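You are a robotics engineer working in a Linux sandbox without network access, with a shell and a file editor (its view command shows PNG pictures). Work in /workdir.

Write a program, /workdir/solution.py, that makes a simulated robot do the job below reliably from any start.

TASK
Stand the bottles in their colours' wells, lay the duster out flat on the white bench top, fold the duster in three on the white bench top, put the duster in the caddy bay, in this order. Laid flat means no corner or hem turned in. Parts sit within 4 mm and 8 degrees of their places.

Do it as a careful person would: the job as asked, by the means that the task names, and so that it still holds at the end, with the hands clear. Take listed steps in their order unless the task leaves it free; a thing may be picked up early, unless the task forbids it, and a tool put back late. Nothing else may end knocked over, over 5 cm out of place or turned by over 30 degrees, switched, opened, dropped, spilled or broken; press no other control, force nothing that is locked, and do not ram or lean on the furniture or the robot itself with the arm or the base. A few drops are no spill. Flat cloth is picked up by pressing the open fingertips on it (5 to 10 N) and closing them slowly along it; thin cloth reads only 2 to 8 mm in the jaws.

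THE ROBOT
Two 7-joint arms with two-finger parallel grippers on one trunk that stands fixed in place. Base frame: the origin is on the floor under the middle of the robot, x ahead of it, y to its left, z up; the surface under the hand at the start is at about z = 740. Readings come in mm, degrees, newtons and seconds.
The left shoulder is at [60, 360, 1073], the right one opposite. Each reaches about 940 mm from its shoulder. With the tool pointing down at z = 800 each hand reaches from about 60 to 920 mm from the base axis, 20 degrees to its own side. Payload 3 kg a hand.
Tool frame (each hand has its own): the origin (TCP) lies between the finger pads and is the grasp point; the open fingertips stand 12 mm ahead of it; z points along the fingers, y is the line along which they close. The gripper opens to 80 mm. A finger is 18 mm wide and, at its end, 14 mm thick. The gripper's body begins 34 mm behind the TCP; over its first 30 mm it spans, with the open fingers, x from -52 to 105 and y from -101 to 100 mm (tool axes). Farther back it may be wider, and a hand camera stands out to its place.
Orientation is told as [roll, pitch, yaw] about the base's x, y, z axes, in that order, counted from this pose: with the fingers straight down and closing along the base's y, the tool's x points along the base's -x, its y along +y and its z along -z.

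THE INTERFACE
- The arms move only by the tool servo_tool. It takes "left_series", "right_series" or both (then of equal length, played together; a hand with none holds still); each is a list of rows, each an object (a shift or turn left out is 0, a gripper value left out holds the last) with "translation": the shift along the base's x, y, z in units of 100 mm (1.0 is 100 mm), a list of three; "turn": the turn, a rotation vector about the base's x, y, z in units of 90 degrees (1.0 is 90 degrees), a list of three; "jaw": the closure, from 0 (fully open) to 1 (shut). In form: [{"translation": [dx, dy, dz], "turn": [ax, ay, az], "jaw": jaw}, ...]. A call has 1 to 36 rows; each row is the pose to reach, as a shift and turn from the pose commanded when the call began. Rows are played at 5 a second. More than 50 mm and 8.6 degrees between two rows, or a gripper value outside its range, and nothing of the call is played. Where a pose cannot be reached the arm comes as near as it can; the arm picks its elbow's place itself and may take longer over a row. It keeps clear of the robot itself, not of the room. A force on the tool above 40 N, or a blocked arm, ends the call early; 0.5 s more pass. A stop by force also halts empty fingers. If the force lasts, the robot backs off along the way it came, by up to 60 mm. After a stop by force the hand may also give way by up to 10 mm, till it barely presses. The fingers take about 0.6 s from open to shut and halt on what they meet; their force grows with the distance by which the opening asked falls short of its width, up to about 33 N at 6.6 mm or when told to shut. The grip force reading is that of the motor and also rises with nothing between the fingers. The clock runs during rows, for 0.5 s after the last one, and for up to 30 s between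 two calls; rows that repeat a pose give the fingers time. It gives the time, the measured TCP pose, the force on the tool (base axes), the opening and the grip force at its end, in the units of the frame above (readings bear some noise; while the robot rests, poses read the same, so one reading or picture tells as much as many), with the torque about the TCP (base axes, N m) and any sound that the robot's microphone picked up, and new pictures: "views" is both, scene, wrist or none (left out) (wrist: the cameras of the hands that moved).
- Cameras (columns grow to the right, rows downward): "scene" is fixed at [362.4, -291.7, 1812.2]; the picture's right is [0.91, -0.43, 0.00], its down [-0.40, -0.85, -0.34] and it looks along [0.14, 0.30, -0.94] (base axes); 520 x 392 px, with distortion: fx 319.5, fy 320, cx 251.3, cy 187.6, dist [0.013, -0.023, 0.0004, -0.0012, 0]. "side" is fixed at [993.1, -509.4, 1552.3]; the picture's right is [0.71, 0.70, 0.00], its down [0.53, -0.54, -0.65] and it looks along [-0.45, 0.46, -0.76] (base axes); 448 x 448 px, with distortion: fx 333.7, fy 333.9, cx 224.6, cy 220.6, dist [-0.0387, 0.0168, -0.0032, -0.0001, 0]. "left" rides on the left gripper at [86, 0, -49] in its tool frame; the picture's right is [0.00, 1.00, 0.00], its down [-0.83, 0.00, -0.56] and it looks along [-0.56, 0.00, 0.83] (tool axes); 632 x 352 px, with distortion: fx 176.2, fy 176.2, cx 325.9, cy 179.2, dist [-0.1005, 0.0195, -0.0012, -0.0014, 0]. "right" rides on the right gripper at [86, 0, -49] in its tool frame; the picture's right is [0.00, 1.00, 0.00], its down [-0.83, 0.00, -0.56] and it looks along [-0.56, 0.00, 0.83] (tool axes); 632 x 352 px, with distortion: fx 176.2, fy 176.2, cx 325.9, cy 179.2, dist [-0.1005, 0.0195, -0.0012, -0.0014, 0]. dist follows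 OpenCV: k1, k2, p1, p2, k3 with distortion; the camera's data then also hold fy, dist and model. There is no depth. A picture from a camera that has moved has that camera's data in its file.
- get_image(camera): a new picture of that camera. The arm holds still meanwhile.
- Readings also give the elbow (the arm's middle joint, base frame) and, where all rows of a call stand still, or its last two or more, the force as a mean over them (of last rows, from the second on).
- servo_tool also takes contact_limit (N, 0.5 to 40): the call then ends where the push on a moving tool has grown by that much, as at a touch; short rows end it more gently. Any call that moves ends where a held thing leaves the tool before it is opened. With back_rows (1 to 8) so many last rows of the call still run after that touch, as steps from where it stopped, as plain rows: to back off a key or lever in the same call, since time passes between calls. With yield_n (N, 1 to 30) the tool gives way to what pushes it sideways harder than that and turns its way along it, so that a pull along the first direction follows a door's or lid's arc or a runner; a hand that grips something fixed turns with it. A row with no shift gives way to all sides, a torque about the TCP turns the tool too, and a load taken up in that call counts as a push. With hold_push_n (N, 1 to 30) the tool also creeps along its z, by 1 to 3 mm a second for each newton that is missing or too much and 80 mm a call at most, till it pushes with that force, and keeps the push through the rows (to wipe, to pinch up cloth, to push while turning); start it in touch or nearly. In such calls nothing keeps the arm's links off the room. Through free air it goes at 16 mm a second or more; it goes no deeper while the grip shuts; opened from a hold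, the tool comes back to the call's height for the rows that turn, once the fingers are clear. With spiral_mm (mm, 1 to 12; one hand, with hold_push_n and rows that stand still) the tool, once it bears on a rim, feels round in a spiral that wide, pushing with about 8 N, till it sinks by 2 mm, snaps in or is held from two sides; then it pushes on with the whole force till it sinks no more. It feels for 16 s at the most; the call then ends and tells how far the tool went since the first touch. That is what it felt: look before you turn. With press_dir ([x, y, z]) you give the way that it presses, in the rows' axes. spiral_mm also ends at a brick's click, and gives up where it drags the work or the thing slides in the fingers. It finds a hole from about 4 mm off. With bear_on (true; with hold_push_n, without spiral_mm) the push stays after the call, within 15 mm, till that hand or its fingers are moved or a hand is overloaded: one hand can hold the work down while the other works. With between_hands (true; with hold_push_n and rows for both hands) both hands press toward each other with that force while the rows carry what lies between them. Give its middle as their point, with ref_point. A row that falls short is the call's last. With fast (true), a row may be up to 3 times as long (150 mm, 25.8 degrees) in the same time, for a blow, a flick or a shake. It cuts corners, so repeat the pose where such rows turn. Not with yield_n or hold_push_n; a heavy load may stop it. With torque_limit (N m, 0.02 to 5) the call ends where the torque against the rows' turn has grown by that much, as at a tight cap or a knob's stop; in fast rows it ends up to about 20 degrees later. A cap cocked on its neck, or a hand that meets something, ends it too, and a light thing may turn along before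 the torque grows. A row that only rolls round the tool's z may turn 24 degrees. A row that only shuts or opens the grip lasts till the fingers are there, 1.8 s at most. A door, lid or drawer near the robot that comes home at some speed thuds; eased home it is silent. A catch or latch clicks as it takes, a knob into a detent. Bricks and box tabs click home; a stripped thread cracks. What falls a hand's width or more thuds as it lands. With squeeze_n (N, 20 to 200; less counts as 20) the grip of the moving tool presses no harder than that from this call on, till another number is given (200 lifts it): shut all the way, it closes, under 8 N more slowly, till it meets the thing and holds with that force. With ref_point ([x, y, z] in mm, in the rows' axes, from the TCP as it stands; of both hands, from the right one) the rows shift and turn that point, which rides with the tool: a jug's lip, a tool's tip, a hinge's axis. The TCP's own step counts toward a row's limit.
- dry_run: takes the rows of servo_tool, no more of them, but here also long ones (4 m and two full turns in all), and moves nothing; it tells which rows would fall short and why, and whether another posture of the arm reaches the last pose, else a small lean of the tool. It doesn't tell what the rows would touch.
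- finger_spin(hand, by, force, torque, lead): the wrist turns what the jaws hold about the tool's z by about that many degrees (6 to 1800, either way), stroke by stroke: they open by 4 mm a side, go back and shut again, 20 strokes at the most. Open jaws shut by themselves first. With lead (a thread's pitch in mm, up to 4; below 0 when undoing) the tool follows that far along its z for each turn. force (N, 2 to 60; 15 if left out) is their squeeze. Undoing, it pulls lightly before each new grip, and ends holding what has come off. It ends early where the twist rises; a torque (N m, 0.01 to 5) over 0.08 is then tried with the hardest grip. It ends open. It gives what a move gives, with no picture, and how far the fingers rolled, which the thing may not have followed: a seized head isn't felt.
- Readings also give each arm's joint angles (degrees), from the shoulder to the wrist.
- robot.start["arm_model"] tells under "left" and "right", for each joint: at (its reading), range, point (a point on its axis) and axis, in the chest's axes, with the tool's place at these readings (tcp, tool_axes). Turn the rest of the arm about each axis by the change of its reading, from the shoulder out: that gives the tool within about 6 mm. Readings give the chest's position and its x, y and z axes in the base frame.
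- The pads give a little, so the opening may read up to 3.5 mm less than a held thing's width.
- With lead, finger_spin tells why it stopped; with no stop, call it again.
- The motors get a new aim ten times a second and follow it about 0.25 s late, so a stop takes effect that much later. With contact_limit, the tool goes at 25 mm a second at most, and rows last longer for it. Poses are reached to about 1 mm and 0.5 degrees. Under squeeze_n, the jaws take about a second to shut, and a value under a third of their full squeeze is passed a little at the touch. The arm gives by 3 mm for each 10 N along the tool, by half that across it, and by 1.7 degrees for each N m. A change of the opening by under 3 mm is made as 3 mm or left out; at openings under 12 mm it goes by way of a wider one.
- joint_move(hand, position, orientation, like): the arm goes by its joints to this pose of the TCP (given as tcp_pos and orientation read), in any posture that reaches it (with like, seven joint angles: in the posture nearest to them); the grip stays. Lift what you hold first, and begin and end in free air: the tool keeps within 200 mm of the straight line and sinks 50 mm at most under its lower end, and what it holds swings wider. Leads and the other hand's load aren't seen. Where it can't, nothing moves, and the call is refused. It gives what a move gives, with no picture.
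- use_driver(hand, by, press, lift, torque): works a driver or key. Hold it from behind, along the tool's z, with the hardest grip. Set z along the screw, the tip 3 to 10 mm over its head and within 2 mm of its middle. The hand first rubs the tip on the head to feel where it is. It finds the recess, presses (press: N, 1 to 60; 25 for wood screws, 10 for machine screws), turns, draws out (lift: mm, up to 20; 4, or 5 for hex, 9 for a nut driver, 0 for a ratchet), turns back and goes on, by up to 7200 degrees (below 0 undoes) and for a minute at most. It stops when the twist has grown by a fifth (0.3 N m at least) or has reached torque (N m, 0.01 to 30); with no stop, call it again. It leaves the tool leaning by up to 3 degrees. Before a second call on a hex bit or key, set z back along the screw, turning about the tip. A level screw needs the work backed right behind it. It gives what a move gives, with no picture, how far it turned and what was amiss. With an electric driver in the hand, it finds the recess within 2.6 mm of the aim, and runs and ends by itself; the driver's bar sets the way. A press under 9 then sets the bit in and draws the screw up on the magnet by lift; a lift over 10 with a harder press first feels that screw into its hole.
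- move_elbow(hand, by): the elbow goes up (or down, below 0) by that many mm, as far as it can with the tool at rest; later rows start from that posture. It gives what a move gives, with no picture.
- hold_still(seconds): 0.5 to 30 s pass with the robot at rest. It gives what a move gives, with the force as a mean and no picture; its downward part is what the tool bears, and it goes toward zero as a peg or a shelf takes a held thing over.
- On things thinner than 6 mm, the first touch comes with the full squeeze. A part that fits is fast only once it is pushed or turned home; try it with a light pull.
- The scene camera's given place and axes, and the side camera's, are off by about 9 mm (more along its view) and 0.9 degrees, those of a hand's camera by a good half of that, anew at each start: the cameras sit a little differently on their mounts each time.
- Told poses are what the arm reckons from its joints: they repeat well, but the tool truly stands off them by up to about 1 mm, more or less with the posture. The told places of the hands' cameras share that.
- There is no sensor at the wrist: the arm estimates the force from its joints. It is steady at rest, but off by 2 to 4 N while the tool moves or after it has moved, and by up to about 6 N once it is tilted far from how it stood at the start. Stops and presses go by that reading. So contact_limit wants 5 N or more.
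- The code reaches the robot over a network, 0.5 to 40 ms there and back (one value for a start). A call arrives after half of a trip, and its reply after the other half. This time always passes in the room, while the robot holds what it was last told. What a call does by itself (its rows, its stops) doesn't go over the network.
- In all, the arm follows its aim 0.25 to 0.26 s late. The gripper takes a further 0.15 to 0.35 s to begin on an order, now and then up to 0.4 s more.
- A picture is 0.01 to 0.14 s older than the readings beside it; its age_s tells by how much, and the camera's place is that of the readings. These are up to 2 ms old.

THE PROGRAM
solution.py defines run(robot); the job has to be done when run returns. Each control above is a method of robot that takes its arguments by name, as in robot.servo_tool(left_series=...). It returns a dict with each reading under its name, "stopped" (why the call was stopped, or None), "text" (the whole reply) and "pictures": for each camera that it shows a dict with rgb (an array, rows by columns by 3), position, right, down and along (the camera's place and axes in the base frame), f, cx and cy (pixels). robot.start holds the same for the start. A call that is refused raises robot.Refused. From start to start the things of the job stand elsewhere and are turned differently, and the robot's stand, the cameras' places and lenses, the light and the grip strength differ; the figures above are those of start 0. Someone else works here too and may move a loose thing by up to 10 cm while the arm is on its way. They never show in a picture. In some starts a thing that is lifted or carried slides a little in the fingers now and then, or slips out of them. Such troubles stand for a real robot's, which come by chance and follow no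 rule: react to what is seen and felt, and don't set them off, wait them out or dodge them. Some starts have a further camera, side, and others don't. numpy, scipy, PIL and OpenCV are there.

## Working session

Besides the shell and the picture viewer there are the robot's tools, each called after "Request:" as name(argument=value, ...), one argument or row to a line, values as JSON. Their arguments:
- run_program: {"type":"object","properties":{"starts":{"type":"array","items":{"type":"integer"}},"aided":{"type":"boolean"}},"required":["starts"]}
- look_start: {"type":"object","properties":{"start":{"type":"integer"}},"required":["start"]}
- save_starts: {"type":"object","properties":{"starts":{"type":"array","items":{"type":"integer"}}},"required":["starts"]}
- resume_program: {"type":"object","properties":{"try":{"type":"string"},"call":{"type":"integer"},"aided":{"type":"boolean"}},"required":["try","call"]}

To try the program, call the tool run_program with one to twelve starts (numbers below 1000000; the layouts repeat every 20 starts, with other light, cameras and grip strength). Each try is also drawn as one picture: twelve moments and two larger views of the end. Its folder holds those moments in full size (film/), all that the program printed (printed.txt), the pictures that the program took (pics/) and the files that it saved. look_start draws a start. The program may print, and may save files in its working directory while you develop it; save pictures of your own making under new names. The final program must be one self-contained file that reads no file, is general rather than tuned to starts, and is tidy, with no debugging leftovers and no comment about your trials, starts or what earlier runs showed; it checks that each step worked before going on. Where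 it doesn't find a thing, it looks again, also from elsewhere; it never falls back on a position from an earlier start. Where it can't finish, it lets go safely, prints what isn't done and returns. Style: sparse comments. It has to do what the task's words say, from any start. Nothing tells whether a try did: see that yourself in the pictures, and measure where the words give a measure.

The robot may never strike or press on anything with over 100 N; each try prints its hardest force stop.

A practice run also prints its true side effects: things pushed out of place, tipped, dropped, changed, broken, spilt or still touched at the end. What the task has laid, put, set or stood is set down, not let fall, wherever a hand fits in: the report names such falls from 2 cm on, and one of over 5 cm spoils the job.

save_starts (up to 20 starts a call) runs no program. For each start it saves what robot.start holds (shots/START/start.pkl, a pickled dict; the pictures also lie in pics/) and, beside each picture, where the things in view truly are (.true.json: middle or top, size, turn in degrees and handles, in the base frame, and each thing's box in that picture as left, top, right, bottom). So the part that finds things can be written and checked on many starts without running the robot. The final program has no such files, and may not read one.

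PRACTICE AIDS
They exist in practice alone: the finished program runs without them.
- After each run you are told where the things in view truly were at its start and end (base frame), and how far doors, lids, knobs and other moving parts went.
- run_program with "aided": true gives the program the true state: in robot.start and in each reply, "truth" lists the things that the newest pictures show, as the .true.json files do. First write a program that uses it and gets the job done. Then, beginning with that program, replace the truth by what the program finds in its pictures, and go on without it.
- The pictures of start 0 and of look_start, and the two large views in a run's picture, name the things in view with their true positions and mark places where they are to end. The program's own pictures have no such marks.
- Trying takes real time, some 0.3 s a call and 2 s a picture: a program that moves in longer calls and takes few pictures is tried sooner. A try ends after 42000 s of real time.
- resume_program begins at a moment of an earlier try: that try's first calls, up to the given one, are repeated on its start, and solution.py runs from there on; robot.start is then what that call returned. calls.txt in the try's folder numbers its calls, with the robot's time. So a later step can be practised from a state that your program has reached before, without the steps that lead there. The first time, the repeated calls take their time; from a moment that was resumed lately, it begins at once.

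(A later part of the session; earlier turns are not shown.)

```bash
cd /workdir && cat src/debug.py src/exp.py src/run_x.py src/run_all.py lg.sh; cat dev/t29.py dev/looks.py dev/lib.py; diff src_033/f_duster.py src/f_duster.py | grep -n -i -A12 "FOLD" | head -150
```

```text
import time, pickle, traceback, sys
np.set_printoptions(precision=1, suppress=True, linewidth=190)
LOG = open('log.txt', 'w')
def log(*a): print(*a, file=LOG, flush=True)
def fmt(x):
    if isinstance(x, Bottle): return f'<{x.colour} {x.cap} ax{(x.axis*57.3)[:2]} q={x.quality:.2f}>'
    if isinstance(x, np.ndarray): return str(x).replace('\n', '') if x.size < 40 else f'arr{x.shape}'
    if isinstance(x, (list, tuple)): return '[' + ','.join(fmt(y) for y in x[:9]) + ']'
    if isinstance(x, dict): return '{' + ','.join(f'{k}:{fmt(v)}' for k, v in x.items()) + '}'
    if isinstance(x, (float, np.floating)): return f'{x:.2f}'
    if isinstance(x, View): return 'V%s' % getattr(x, 'n', '')
    if hasattr(x, 'dbg'): return x.dbg()
    return str(x)[:40]
DEPTH = [0]; G = {}
def trace(cls, name, pre=True):
    f = getattr(cls, name) if cls else globals()[name]
    def w(*a, **k):
        args = fmt(a[1:] if cls else a)
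        if pre: log('  ' * DEPTH[0] + f'{name}{args}')
        DEPTH[0] += 1
        try: r = f(*a, **k)
        except (Retry, Failed) as e:
            if not hasattr(e, 'seen'):
                e.seen = 1; tb = traceback.extract_tb(e.__traceback__)[-1]; m = f'!! {type(e).__name__} {e} in {tb.name}:{tb.lineno} call {G["n"]}'; log(m); print(m)
            raise
        finally: DEPTH[0] -= 1
        if r is not None or not pre: log('  ' * DEPTH[0] + f'{name}{"" if pre else args} -> {fmt(r)}')
        return r
    if cls: setattr(cls, name, w)
    else: globals()[name] = w
class Spy:
    def __init__(s, robot): s.r = robot; s.start = robot.start; s.Refused = robot.Refused; G['n'] = G.get('n0', 0); G['spy'] = s; s.T = {}
    def __getattr__(s, name):
        def call(**k):
            r = getattr(s.r, name)(**k); G['n'] += 1
            if name == 'dry_run': log('  ' * DEPTH[0] + f'#{G["n"]} dry', {a: str(b)[:200] for a, b in r.items() if 'short' in a}); return r
            t = '  ' * DEPTH[0] + f'#{G["n"]} t={r.get("time")} '
            for h in HANDS:
                if h + '_series' in k: t += f'{h[0]}{len(k[h+"_series"])} {np.array(r[h+"_tcp_pos"])}{np.array(r[h+"_orientation"])[::-1].round()} F{np.array(r[h+"_contact_force"]).round()} w={r[h+"_gripper_width"]} q3={r[h+"_joint angles"][2]:.0f} '
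            extra = {a: str(b)[:150] for a, b in r.items() if a not in s.start and a not in ('text', 'stopped', 'truth', 'pictures') and 'mean' not in a and 'allow' not in a}
            log(t, (r['stopped'] or '')[:110], extra or '')
            if r['stopped'] and 'left the tool' in r['stopped']: print(t.strip(), 'SLIP')
            if r.get('pictures'):
                for th in r.get('truth', []):
                    key = th.get('own_corners') or [th.get('centre'), th.get('tilt')]
                    if s.T.get(th['name'], (None,))[0] != key and 'centre' in th: log('  ' * DEPTH[0] + '   TRUE', th['name'], th['centre'], th.get('tilt', ''), th.get('own_corners', ''), th.get('lies_open', ''), th.get('top_z', ''))
                    s.T[th['name']] = (key, th)
            return r
        return call
_view = Bench.view
def view(self, hand):
    v = _view(self, hand); v.n = f'{G["n"]}{hand[0]}'
    pickle.dump(({**v.picture, 'rgb': cv2.imencode('.png', v.picture['rgb'][..., ::-1])[1]}, v.hand_pose, self.arms.width(hand), self.mounts[hand], {k: t[1] for k, t in G['spy'].T.items()}), open(f'v{G["n"]:03d}{hand[0]}.pkl', 'wb'))
    return v
Bench.view = view
def save_state(bench, name='state.pkl'):
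    pickle.dump(dict(mounts=bench.mounts, edge=bench.edge, leaflet=bench.leaflet, caddy=bench.caddy.__dict__, n=G['n']), open(name, 'wb'))
for n in ('advance', 'pick', 'carry', 'in_hand', 'set_down', 'insert', 'stand_up', 'let_go', 'relay', 'make_room', 'lay_at', 'can_swing'): trace(BottleWork, n)
for n in ('survey', 'route', 'free_spot'): trace(Bench, n)
for n in ('fit_well', 'find_bottle', 'find_leaflet', 'find_edge', 'fit_mount'): trace(None, n, False)
trace(Caddy, 'follow')
def _dbg(s): return f'<D mid{s.middle} {s.length:.0f}x{s.width:.0f} ax{heading(s.long_axis):.0f} open={s.openness():.3f} nc={len(s.corners)} hem={s.hem.mean():.2f}>'
Duster.dbg = _dbg
for n in [n for n, f in vars(DusterWork).items() if callable(f) and n not in ('__init__', 'carry', 'spot', 'run', 'holds', 'has_room', 'press', 'release', 'grips', 'abreast', 'hoist', 'thirds', 'can_take', 'plan_fold', 'in_place')]: trace(DusterWork, n)
_look = DusterWork.look
def look(self, *a, **k):
    d = _look(self, *a, **k); t = G['spy'].T.get('duster', (0, {}))[1]
    print(f'L{G["n"]} {d.length:.0f}x{d.width:.0f} o={d.openness():.2f}/{t.get("lies_open")} c{len(d.corners)} k{sum(map(len, d.creases()))} b{len(d.blunt_corners())} z{t.get("top_z", 740) - 740:.0f}', end='; ')
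    G.setdefault('looks', []).append((G['n'], d.middle)); pickle.dump(G['looks'], open('looks.pkl', 'wb'))
    return d
DusterWork.look = look
def _say(name, f):
    g = getattr(DusterWork, name)
    def w(self, *a, **k):
        print(f(*a), end=' '); return g(self, *a, **k)
    setattr(DusterWork, name, w)
_say('drag', lambda *a: 'DRAG'); _say('smooth', lambda *a: 'SMOOTH'); _say('fold', lambda *a: 'FOLD'); _say('hang_out', lambda *a: 'HANG'); _say('stow', lambda *a: 'STOW')
_say('take', lambda g, i: '<%.0f>' % heading(-across(g['left'][2] - g['right'][2])))
_say('spread', lambda *a: 'FLIP' if a[-1] else 'SAME')
_flap = Duster.flap
def flap(self, d):
    r = _flap(self, d); print(f'flap {r:.0f}', end=' '); return r
Duster.flap = flap
_init = Duster.__init__
def init(self, views, near, caddy, z=BENCH + 3):
    _init(self, views, near, caddy, z)
    if z > BENCH + 5:
        t = G['spy'].T.get('duster', (0, {'centre': [0, 0]}))[1]
        print('BAY', (caddy.local(self.middle) - (0, BAY_ROW)).round(), (caddy.local(t['centre']) - (0, BAY_ROW)).round(), f'{self.length:.0f}x{self.width:.0f} a{heading(self.long_axis):.0f}', t.get('lies_open'), end='; ')
Duster.__init__ = init
def resume(robot, run):
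    S = pickle.load(open(f'/workdir/runs/{run}/state.pkl', 'rb'))
    arms = Arms(Spy(robot)); bench = Bench(arms)
    bench.mounts, bench.edge, bench.leaflet = S['mounts'], S['edge'], S['leaflet']
    bench.caddy = Caddy.__new__(Caddy); bench.caddy.__dict__ = S['caddy']
    bench.bottles = {c: Bottle(c, at_height(bench.caddy.well(c), CADDY_FLOOR + CAP_HEIGHT)) for c in HUES}
    bench.cloth = np.linalg.norm(WORKSPACE.xy - (bench.edge + 195, 30), axis=-1) < 100
    return arms, bench, DusterWork(arms, bench)
def dus(arms, tag='', cam='scene'):
    r = arms.robot.get_image(camera=cam)
    for t in r['truth']:
        if t['name'] == 'duster':
            print(tag, np.array(t['own_corners']).astype(int).tolist(), t['lies_open'], t['top_z']); return np.array(t['own_corners'])
def run(robot):
    arms, bench, d = resume(robot, '030_start57'); hand = 'right'
    dus(arms, 'pressed', 'right')
    arms.move({hand: arms.pose(hand) + pose((5.9, -5.9), 0, 2)}, step=2, turn=1.5, rest=1)
    dus(arms, 'slid', 'right')
    for k in (12, 24, 24, 50):
        arms.move({hand: arms.pose(hand) + k * UP}, step=12)
        dus(arms, 'up', 'right')
def run(robot):
    t0 = time.time()
    arms = Arms(Spy(robot)); bench = Bench(arms)
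    try:
        bench.explore(); save_state(bench)
        work = BottleWork(arms, bench); work.run()
        save_state(bench); work = DusterWork(arms, bench)
        print('seated', G['n'], work.spot(), end='; ')
        work.run()
        arms.park(*HANDS)
    except (Failed, Retry) as e: print('failed', e)
    print('real', round(time.time() - t0))
#!/bin/bash
# lg.sh run from to
awk "/^ *#$2 /,/^ *#$3 /" runs/$1/log.txt | grep -e '#' -e 'TRUE duster' -e '!!' $4 | grep -v -e dry -e None | sed 's/^ *//; s/  */ /g; s/g=[0-9.]*//g; s/\[ /[/g; s/\. / /g; s/\.\]/]/g; s/\.0,/,/g; s/\.0\]/]/g; s/-0\b/0/g' | cut -c1-200
from t9 import *
# t29.py run scale cols st:k,k,k ...
sc=float(sys.argv[2]); cols=int(sys.argv[3]); ims=[];labs=[]
for a in sys.argv[4:]:
    st,ks=a.split(':'); run=rundirs(sys.argv[1],st)[0]; L=dict(pickle.load(open(f'/workdir/runs/{run}/looks.pkl','rb')))
    for k in map(int,ks.split(',')):
        v=load(run,f'{k:03d}?'); d=Duster([v],L[k],FarCaddy())
        ims.append(draw(d,v,half=160,cell=1/sc)); labs.append(f'{st}:{k} {v.T.get("duster",{}).get("lies_open")}')
mont(ims,'../v/a.png',cols,1,labs)
from t9 import *
# looks.py run scale cols slice [starts]
sc=float(sys.argv[2]); cols=int(sys.argv[3]); ims=[];labs=[]
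for n in sys.argv[1].split(','):
 for run in rundirs(n,*sys.argv[5:]):
    try: L=eval("pickle.load(open(f'/workdir/runs/{run}/looks.pkl','rb'))["+sys.argv[4]+"]")
    except FileNotFoundError: continue
    for k,mid in L:
        v=load(run,f'{k:03d}?'); d=Duster([v],mid,FarCaddy())
        ims.append(draw(d,v,half=165,cell=1/sc)); labs.append(f'{run[9:]}:{k} {v.T.get("duster",{}).get("lies_open")}')
mont(ims,'../v/a.png',cols,1,labs)
import sys,glob,json,pickle,time,os
sys.path.insert(0,'/workdir')
exec(''.join(open(f).read() for f in sorted(glob.glob('/workdir/src/[a-z]_*.py'))))
from mont import mont
np.set_printoptions(precision=2,suppress=True,linewidth=190)
_s=pickle.load(open('/workdir/shots/3/start.pkl','rb'))
def _mount():
    ts=[];Ms=[]
    for i in range(20):
        s=pickle.load(open(f'/workdir/shots/{i}/start.pkl','rb'))
        for h in HANDS:
            r,p,y=s[h+'_orientation']; R=tool_axes(np.r_[0,0,0,y,p,r]); pc=s['pictures'][h]
            ts.append((pc['position']-np.array(s[h+'_tcp_pos']))@R); Ms.append(np.array([pc[k] for k in('right','down','along')])@R)
    return np.mean(ts,0),np.mean(Ms,0)
MT,MA=_mount()
def loadpic(f):
    j=json.load(open(f[:-4]+'.json')); j['rgb']=cv2.imread(f)[...,::-1].copy(); j['position']=np.array(j['position']); return j
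def hand_pose(pc):
    A=np.array([pc[k] for k in('right','down','along')]); R=A.T@MA
    return np.r_[pc['position']-R@MT, Rotation.from_matrix(R@np.diag([-1.,1,-1])).as_euler('ZYX',degrees=True)]
def files(run,h): return sorted(glob.glob(f'/workdir/runs/{run}/pics/*_{h}.png'))
def view(f,m=np.zeros(6),opening=80):
    pc=loadpic(f); return View(pc,hand_pose(pc),opening,m)
def views(run,h):
    V=[view(f) for f in files(run,h)]; pads=find_pads(V[:4])
    m=least_squares(lambda m:mount_error(V[0],pads,m),np.zeros(6)).x
    return [view(f,m) for f in files(run,h)],pads,m
NAMES=dict(blue='glass cleaner bottle',red='bath cleaner bottle',yellow='wood polish bottle',green='air freshener bottle')
def truth(st):
    T={}
    for f in glob.glob(f'/workdir/shots/{st%20}/pics/*.true.json'): T.update({t['name']:t for t in json.load(open(f))['things']})
    for f in glob.glob(f'/workdir/runs/019_start{st%20+20}/truth2.pkl'): T={**pickle.load(open(f,'rb')),**T}
    return T
def load(run,name):
    pc,hp,w,m,T=pickle.load(open(glob.glob(f'/workdir/runs/{run}/v{name}.pkl')[0],'rb'))
    pc['rgb']=cv2.imdecode(pc['rgb'],1)[...,::-1].copy(); v=View(pc,hp,w,m); v.T=T; return v
def rundirs(n,*sts): return [os.path.basename(f) for f in sorted(glob.glob(f'/workdir/runs/{int(n):03d}_*')) if not sts or f.split('start')[-1] in sts]
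2:<     # A pinch's way in each fold: its share of the duster's depth, height and lean; it opens at the third point.
3:<     FOLDS = (((0.1, 60, 0), (0.27, 72, 20), (0.445, 55, 35), (0.62, 60, 35), (0.62, 90, 0)),
4-<              ((0.1, 60, 0), (0.29, 75, 20), (0.485, 57, 35), (0.66, 62, 35), (0.66, 90, 0)))
5----
6:>     # A pinch's way in a fold: run, share of any further run, height and lean. It opens at the third point.
7:>     FOLD = ((24, 0, 60, 0), (66, 0.5, 73, 20), (108, 1, 56, 35), (151, 1, 61, 35), (151, 1, 90, 0))
8-12,13c11
9-<         self.near = WORKSPACE.xy[bench.cloth].mean(0) if bench.cloth.any() else self.spot()
10-<         self.duster = self.span = self.depth = None
11----
12->         self.near = self.duster = self.span = self.depth = None
13-15a14
14->         self.near = WORKSPACE.xy[self.bench.cloth].mean(0) if self.bench.cloth.any() else self.spot()
15-19,20c18,19
16:<                 for step in (self.fold, self.fold, self.stow):
17-<                     self.repeat(step)
18----
19->                 for thirds in (3, 2, 1):
20->                     self.advance(thirds)
21-24,26c23,24
22-<     def repeat(self, step):
23:<         """Tries a step again for as long as a miss leaves the duster folded as it was."""
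24-<         thirds = self.thirds()
25----
26->     def advance(self, thirds):
27:>         """Makes the next fold or stows the strip; tries again for as long as a miss leaves the duster as it was."""
28-29c27,30
29-<                 return step(missed)
30----
31->                 if thirds == 1:
32->                     self.stow(missed)
33->                     return
34:>                 self.fold(3 - thirds, missed)
35-32a34,35
36:>             if self.folded_to(thirds - 1):
37->                 return
38-40c43
39-<         for thirds in (1, 2, 3):
40----
41->         for thirds, filled in ((1, 0.8), (2, 0.87), (3, 0.92)):
42-43c46
43-<                     and duster.area > 0.8 * duster.length * duster.width):
44----
45->                     and duster.area > filled * duster.length * duster.width):
46-46a50,52
47:>     def folded_to(self, thirds):
48->         return self.thirds() == thirds and self.duster.flap((1 if thirds == 2 else -1, 0)) > 0.22 * self.depth
49-> 
50-48,52c54,60
51-<         """The middle of the place where the duster is laid out."""
52-<         edge = self.bench.edge
53-<         row = np.array([(np.clip(480, edge + 175, edge + 215), y) for y in range(-200, 201, 10)])
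54-<         cramped = np.maximum(285 - self.bench.caddy.distance(row), 0)
55-<         return row[(20 * cramped + np.abs(row[:, 1])).argmin()]
56----
57->         """The middle of the place where the duster is laid out, with room round it for the hands."""
58->         bench, xy, free = self.bench, WORKSPACE.xy, self.bench.obstacles(70)
59->         rooms = [xy[..., 0] - bench.edge - 150, bench.caddy.distance(xy) - 260]
--
276:>                         if self.plan_fold(0, 4) and self.plan_fold(1, 4):
277->                             return
278->                     elif smoothed < (1 if creased else 3):
279-236,241c281,285
280-<                     doubted += open_enough
281-<                 smoothed, inset, sides = 0, (8 if duster.openness() < 0.8 else 3) + 3 * (missed % 4), duster.sides()
282-<                 for score, a, b in sides[:6]:
283-<                     if (dragged or self.in_place() or score > sides[0][0] - 0.3) and (grips := self.grips(a, b, inset)):
284-<                         overturn = duster.turned_under(a, b) or plain > 2
285-<                         self.spread(grips, inset, overturn)
286----
287->                     doubted += open_enough and not flat
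288->                 smoothed, inset, sides = 0, (8 if openness < 0.8 else 3) + 3 * (missed % 4), duster.sides()
--
303:<     def fold(self, missed):
304-<         duster, thirds, inset = self.duster, self.thirds(), 3 + missed
305-<         stage, heading_in = 3 - thirds, 1 if thirds == 3 else -1
306-<         a, b = (duster.corners[(duster.outline[duster.corners] @ (heading_in, side * heading_in)).argmin()] for side in (-1, 1))
307-<         inward, grips = across(unit(duster.outline[b] - duster.outline[a])), self.grips(a, b, inset)
308-<         if not grips:
309----
310:>     def plan_fold(self, stage, inset):
311:>         """The grips for the first or second fold, and each hand's way counted from its grip; or None."""
312->         duster, sense = self.duster, 1 - 2 * stage
313->         a, b = (duster.corners[(duster.outline[duster.corners] @ (sense, side * sense)).argmin()] for side in (-1, 1))
314->         inward = across(unit(duster.outline[b] - duster.outline[a]))
315->         further = 0.75 * (self.depth - DUSTER_WIDTH) + 10 * stage - 2 * (inset - 4)
316->         for grips in self.grips(a, b, inset):
317->             ways = {hand: np.array([pose((run + share * further) * inward, z - 14, 0, 0, -way * lean)
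318:>                                     for run, share, z, lean in self.FOLD]) for hand, (_, way, _) in grips.items()}
319->             if self.can_take(grips, {hand: grips[hand][2] + way for hand, way in ways.items()}):
320->                 return grips, ways
321->         return None
322-> 
323:>     def fold(self, stage, missed):
324->         arms, inset = self.arms, 4 + missed
325:>         if not (plan := self.plan_fold(stage, inset)):
326-261,269c317,319
327-<         ways = {hand: [pose(place[:2] + (share * self.depth - 2 * missed) * inward, BENCH + z, place[3], 0, -grips[hand][1] * lean)
328:<                        for share, z, lean in self.FOLDS[stage]] for hand, place in self.take(grips, inset).items()}
329-<         self.carry({hand: way[:3] for hand, way in ways.items()}, step=9)
330-<         self.arms.stay(HANDS, opening=50)
331-<         self.arms.move({hand: way[3:] for hand, way in ways.items()}, step=8)
332-<         self.near = self.near + inward * self.depth / 6
333-<         flap = self.look().flap(inward)
334-<         print('flap', flap, end=' ')
335-<         if self.thirds() != thirds - 1 or flap < 0.22 * self.depth:
336----
337->         grips, ways = plan
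338->         places = self.take(grips, inset)
339->         if min(map(arms.width, HANDS)) < 2.75 and missed < 2:
340-270a321,324
```

```bash
cd /workdir && ls runs | awk -F_ '{print $1}' | sort | uniq -c | tail -12; cat runs/035_start54/printed.txt | cut -c1-2500; awk '/^ *#15[5-9] /,/^ *#185 /' runs/035_start54/log.txt | cut -c1-260 | head -90
```

```text
      1 023
      1 024
      1 025
      1 026
      1 027
      1 028
      1 029
     12 030
      1 031
      1 032
     12 033
     12 035
seated 109 [496. 100.]; L111 210x176 o=0.43/0.41 c3 k236 b0 z54; FLIP DRAG L124 247x227 o=0.59/0.58 c3 k94 b0 z51; FLIP <-2> L137 253x229 o=0.82/0.81 c4 k232 b0 z19; SAME <6> L150 268x250 o=0.99/0.99 c4 k0 b0 z13; SMOOTH L169 270x251 o=1.00/1.0 c4 k0 b0 z11; FOLD <-3> L183 267x172 o=0.62/0.61 c4 k247 b0 z31; flap 40 !! Retry  in advance:1133 call 183
L184 267x172 o=0.62/0.61 c4 k247 b0 z31; SAME <-6> L197 255x240 o=0.89/0.87 c4 k220 b0 z13; FLIP <-1> L210 253x251 o=0.90/0.88 c4 k232 b0 z25; SAME <-1> L223 267x250 o=1.00/1.0 c4 k30 b0 z14; SMOOTH L242 268x252 o=1.01/1.0 c4 k0 b0 z9; FOLD <1> L255 268x172 o=0.64/0.62 c5 k243 b0 z29; flap 25 !! Retry  in advance:1133 call 255
L256 269x172 o=0.64/0.62 c5 k244 b0 z29; SAME <3> L270 254x247 o=0.91/0.89 c4 k215 b0 z16; FLIP <3> L283 253x252 o=0.91/0.89 c4 k233 b0 z23; SAME <-0> L296 265x251 o=0.99/0.98 c4 k0 b0 z17; SMOOTH L315 273x251 o=1.00/0.99 c4 k0 b0 z12; FOLD <-4> L329 262x168 o=0.62/0.62 c4 k241 b0 z26; flap 21 !! Retry  in advance:1133 call 329
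L330 262x169 o=0.62/0.62 c4 k242 b0 z26; SAME <-5> L344 252x250 o=0.91/0.9 c4 k218 b0 z29; FLIP <89> L360 268x251 o=1.00/0.97 c4 k0 b0 z17; SMOOTH L377 269x251 o=1.00/0.97 c4 k0 b0 z16; FOLD <-1> L390 276x169 o=0.67/0.67 c4 k238 b0 z24; flap 69 FOLD <0> L401 290x88 o=0.37/0.35 c4 k509 b1 z33; flap 67 STOW L405 289x88 o=0.37/0.35 c4 k512 b1 z33; BAY [-4. -6.] [-8. -5.] 277x91 a1 0.35; BAY [-4. -5.] [-8. -4.] 279x92 a1 0.36; BAY [-2. -3.] [-6. -3.] 280x92 a1 0.36; BAY [ 0. -0.] [-3.  0.] 280x92 a0 0.35; real 3339
    #155 t=340.8 l2 [400.2 190.6 755.3][-45.  -0.   0.] F[ 3. -1.  3.] w=0.0 q3=-14 r2 [595.2  -5.8 755.4][135.  -0.   0.] F[-2. -0.  2.] w=0.0 q3=40   
    #156 t=345.7 l22 [399.7 191.1 755.5][-45.   0.   0.] F[2. 0. 5.] w=0.0 q3=-13   
    #157 t=350.7 r22 [595.7  -5.9 755.3][135.  -0.   0.] F[-2. -1.  5.] w=0.0 q3=39   
    #158 t=352.4 l6 [398.9 191.2 844.6][-45.   0.   0.] F[ 0.  0. -2.] w=0.0 q3=-42 r6 [596.   -6.4 843.7][135.  -0.   0.] F[-0. -2.  1.] w=0.0 q3=47   
    #159 t=355.5 l13 [597.8 184.3 843.8][-138.   -0.   -0.] F[1. 0. 1.] w=0.0 q3=-23 r13 [397.7   5.2 844.4][42.  0.  0.] F[ 0. -1.  0.] w=0.0 q3=40   
    #160 t=357.6 l7 [597.2 183.3 761.7][-138.    0.    0.] F[ 1. -2.  2.] w=0.0 q3=-16 r7 [398.5   5.9 761.6][42.  0. -0.] F[ 0. -2.  1.] w=0.0 q3=26   
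    #161 t=359.3 l6 [597.8 183.1 758.1][-138.    0.    0.] F[ 3. -2.  3.] w=0.0 q3=-16 r6 [398.3   5.7 758.5][42.  0. -0.] F[ 0. -1.  2.] w=0.0 q3=26   
    #162 t=361.0 l6 [597.8 183.1 756.4][-138.    0.    0.] F[ 2. -1.  2.] w=0.0 q3=-16 r6 [398.4   5.8 755.7][42.  0. -0.] F[ 0. -1.  1.] w=0.0 q3=26   
    #163 t=362.8 l6 [597.9 183.  755.6][-138.    0.    0.] F[ 2. -0.  4.] w=0.0 q3=-16 r6 [398.3   5.8 755. ][42.  0. -0.] F[ 0. -1.  4.] w=0.0 q3=25   
    #164 t=364.1 l4 [602.1 187.3 755.6][-138.    0.    0.] F[ 3. -1.  2.] w=0.0 q3=-16 r4 [394.3   2.3 755.3][42.  0. -0.] F[3. 0. 2.] w=0.0 q3=25   
    #165 t=369.0 l22 [602.4 187.1 755.8][-138.    0.    0.] F[ 2. -0.  3.] w=0.0 q3=-15   
    #166 t=373.9 r22 [394.1   2.  755.2][42.  0. -0.] F[ 0. -2.  4.] w=0.0 q3=25   
    #167 t=375.6 l6 [602.3 186.6 844.9][-138.    0.    0.] F[ 1. -0. -1.] w=0.0 q3=-21 r6 [393.5   1.  844.3][42.  0. -0.] F[ 0. -0. -1.] w=0.0 q3=38   
  look[]
    #168 t=381.0 l24 [ 429.7  460.3 1079.9][ 0. -0. -0.] F[ 2. -2.  0.] w=0.0 q3=-25   
    #169 t=383.7 r11 [496.2 147.6 964.8][90. 20.  0.] F[ 0. -0. -0.] w=79.7 q3=41   
       TRUE duster [495.0, 92.0, 742.0]  [[369.0, 218.0, 742.0], [358.0, -29.0, 744.0], [624.0, -32.0, 743.0], [630.0, 212.0, 751.0]] 1.0 751.0
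  look -> <D mid[495.5  91.2] 270x251 ax179 open=1.000 nc=4 hem=1.00>
  #170 dry {}
  #171 dry {}
advance[3]
  fold[0,0]
    #172 dry {}
    take[{left:[777,1,[386.8 202.7 754.  -93.9   0.    0. ]],right:[3,-1,[377.3 -13.  754.   88.9   0.    0. ]]},4]
      #173 t=388.3 l17 [387.4 202.8 824.5][-94.   0.  -0.] F[ 2. -1.  1.] w=30.1 q3=-24 r17 [378.1 -12.1 824.1][89.  0. -0.] F[ 1. -0.  0.] w=30.1 q3=44   
      pinch[{left:[385.2 201.2 754.  -93.9   0.    0. ],right:[377.8 -13.9 754.   88.9   0.    0. ]}]
        #174 t=390.4 l6 [384.4 201.  761.9][-94.   0.   0.] F[ 2. -1.  3.] w=30.1 q3=-7 r6 [377.7 -13.7 762.5][89. -0. -0.] F[-0. -1.  0.] w=30.1 q3=32   
        #175 t=392.1 l6 [384.3 200.9 756.3][-94.   0.   0.] F[2. 0. 3.] w=30.1 q3=-5 r6 [377.3 -13.8 755.2][89. -0. -0.] F[ 1. -1.  7.] w=29.8 q3=30   
        #176 t=393.9 l6 [384.3 200.9 755.4][-94.   0.   0.] F[1. 0. 8.] w=30.1 q3=-5 r6 [377.4 -13.5 755.1][89. -0. -0.] F[ 0. -3.  8.] w=29.8 q3=30   
        #177 t=399.4 l1 [384.5 200.6 755.5][-94.   0.   0.] F[ 0. -0.  7.] w=4.0 q3=-4 r1 [377.7 -13.2 755.3][89. -0. -0.] F[0. 0. 7.] w=4.3 q3=30   
        #178 t=401.1 l2 [384.3 201.4 765. ][-94.   0.   0.] F[ 2. -3. -1.] w=3.7 q3=-7 r2 [377.6 -13.9 764.6][89. -0.  0.] F[ 0. -0. -2.] w=4.0 q3=32   
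    take -> {left:[385.2 201.2 754.  -93.9   0.    0. ],right:[377.8 -13.9 754.   88.9   0.    0. ]}
    #179 t=405.3 l18 [512.9 195.4 796.4][-94.  -0. -35.] F[ 1. -3. -0.] w=3.7 q3=-20 r18 [505.3 -20.3 796.1][89.  0. 35.] F[-0.  1.  2.] w=3.1 q3=44   
    #180 t=406.6 l1 [512.7 195.8 796.3][-94.   0. -35.] F[ 2. -2. -2.] w=49.9 q3=-20 r1 [505.3 -20.5 795.9][89.  0. 35.] F[ 0. -1.  2.] w=49.9 q3=44   
    #181 t=409.4 l11 [557.  192.7 830.1][-94.  -0.   0.] F[ 2. -0. -1.] w=49.9 q3=-23 r11 [549.8 -22.2 829.9][89. -0.  0.] F[ 0. -1.  0.] w=49.9 q3=39   
  look[]
    #182 t=413.5 l18 [ 429.7  460.6 1079.8][ 0.  0. -0.] F[1. 0. 0.] w=49.9 q3=-29   
    #183 t=415.8 r9 [540.  144.1 965.1][90. 20.  0.] F[-1. -1. -0.] w=80.0 q3=36   
       TRUE duster [514.0, 86.0, 746.0]  [[497.0, 216.0, 758.0], [482.0, -18.0, 755.0], [596.0, -48.0, 743.0], [618.0, 196.0, 751.0]] 0.61 771.0
  look -> <D mid[528.4  87.1] 267x172 ax87 open=0.620 nc=4 hem=0.70>
  folded_to[2]
  folded_to -> False
!! Retry  in advance:1133 call 183
lay_flat[]
  look[]
    #184 t=417.3 r4 [529.  142.4 964.8][90. 20. -0.] F[1. 0. 1.] w=80.0 q3=37   
  look -> <D mid[528.6  87.6] 267x172 ax87 open=0.620 nc=4 hem=0.70>
  spread[222,469,8,0]
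    #185 dry {}
```

```bash
cd /workdir && for r in runs/03[0-5]_*; do echo -n "$r: "; grep -o "FOLD\|flap [0-9]*\|!! Retry in [a-z]*\|STOW" $r/printed.txt | tr '\n' ' ' | sed 's/FOLD/F/g; s/flap //g; s/!! Retry in /!/g' | cut -c1-150; echo; done
```

```text
runs/030_start41: F F 

runs/030_start43: F F 

runs/030_start44: 
runs/030_start45: F F 

runs/030_start46: F F 

runs/030_start47: 
runs/030_start48: 
runs/030_start49: 
runs/030_start52: F F 

runs/030_start54: F F 

runs/030_start57: 
runs/030_start58: 
runs/031_start57: F F STOW F F STOW F F F F F F F F F F F F F F F STOW 

runs/032_start57: 
runs/033_start43: F 74 F 58 STOW 

runs/033_start44: F 63 F 70 STOW 

runs/033_start47: F 76 F 67 STOW 

runs/033_start48: F 83 F 78 STOW 

runs/033_start49: F F 76 F 65 STOW 

runs/033_start50: F 76 F 66 STOW 

runs/033_start51: F F F F F F F F F 77 F F 78 F 71 STOW 

runs/033_start53: F 64 F 81 F 72 STOW 

runs/033_start55: F 73 F 64 STOW 

runs/033_start56: F 79 F 66 STOW 

runs/033_start58: F 42 F 74 F 84 STOW 

runs/033_start59: F F F F F F F F 8 F 12 

runs/035_start42: F 76 F F F 43 F 38 F F 90 F 82 STOW 

runs/035_start43: F 75 F 61 STOW 

runs/035_start44: F 80 F 73 STOW 

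runs/035_start45: F 80 F 14 

runs/035_start48: F 81 F 74 STOW 

runs/035_start51: F F F F F F F F F F F F F 80 F 83 STOW 

runs/035_start52: F F 19 F 73 F 59 STOW 

runs/035_start53: F F F 90 F F 87 F F 89 STOW 

runs/035_start54: F 40 F 25 F 21 F 69 F 67 STOW 

runs/035_start57: F F F 75 F 67 STOW 

runs/035_start58: F 76 F 83 STOW 

runs/035_start59: F F 22 F 74 F 75 STOW 
```

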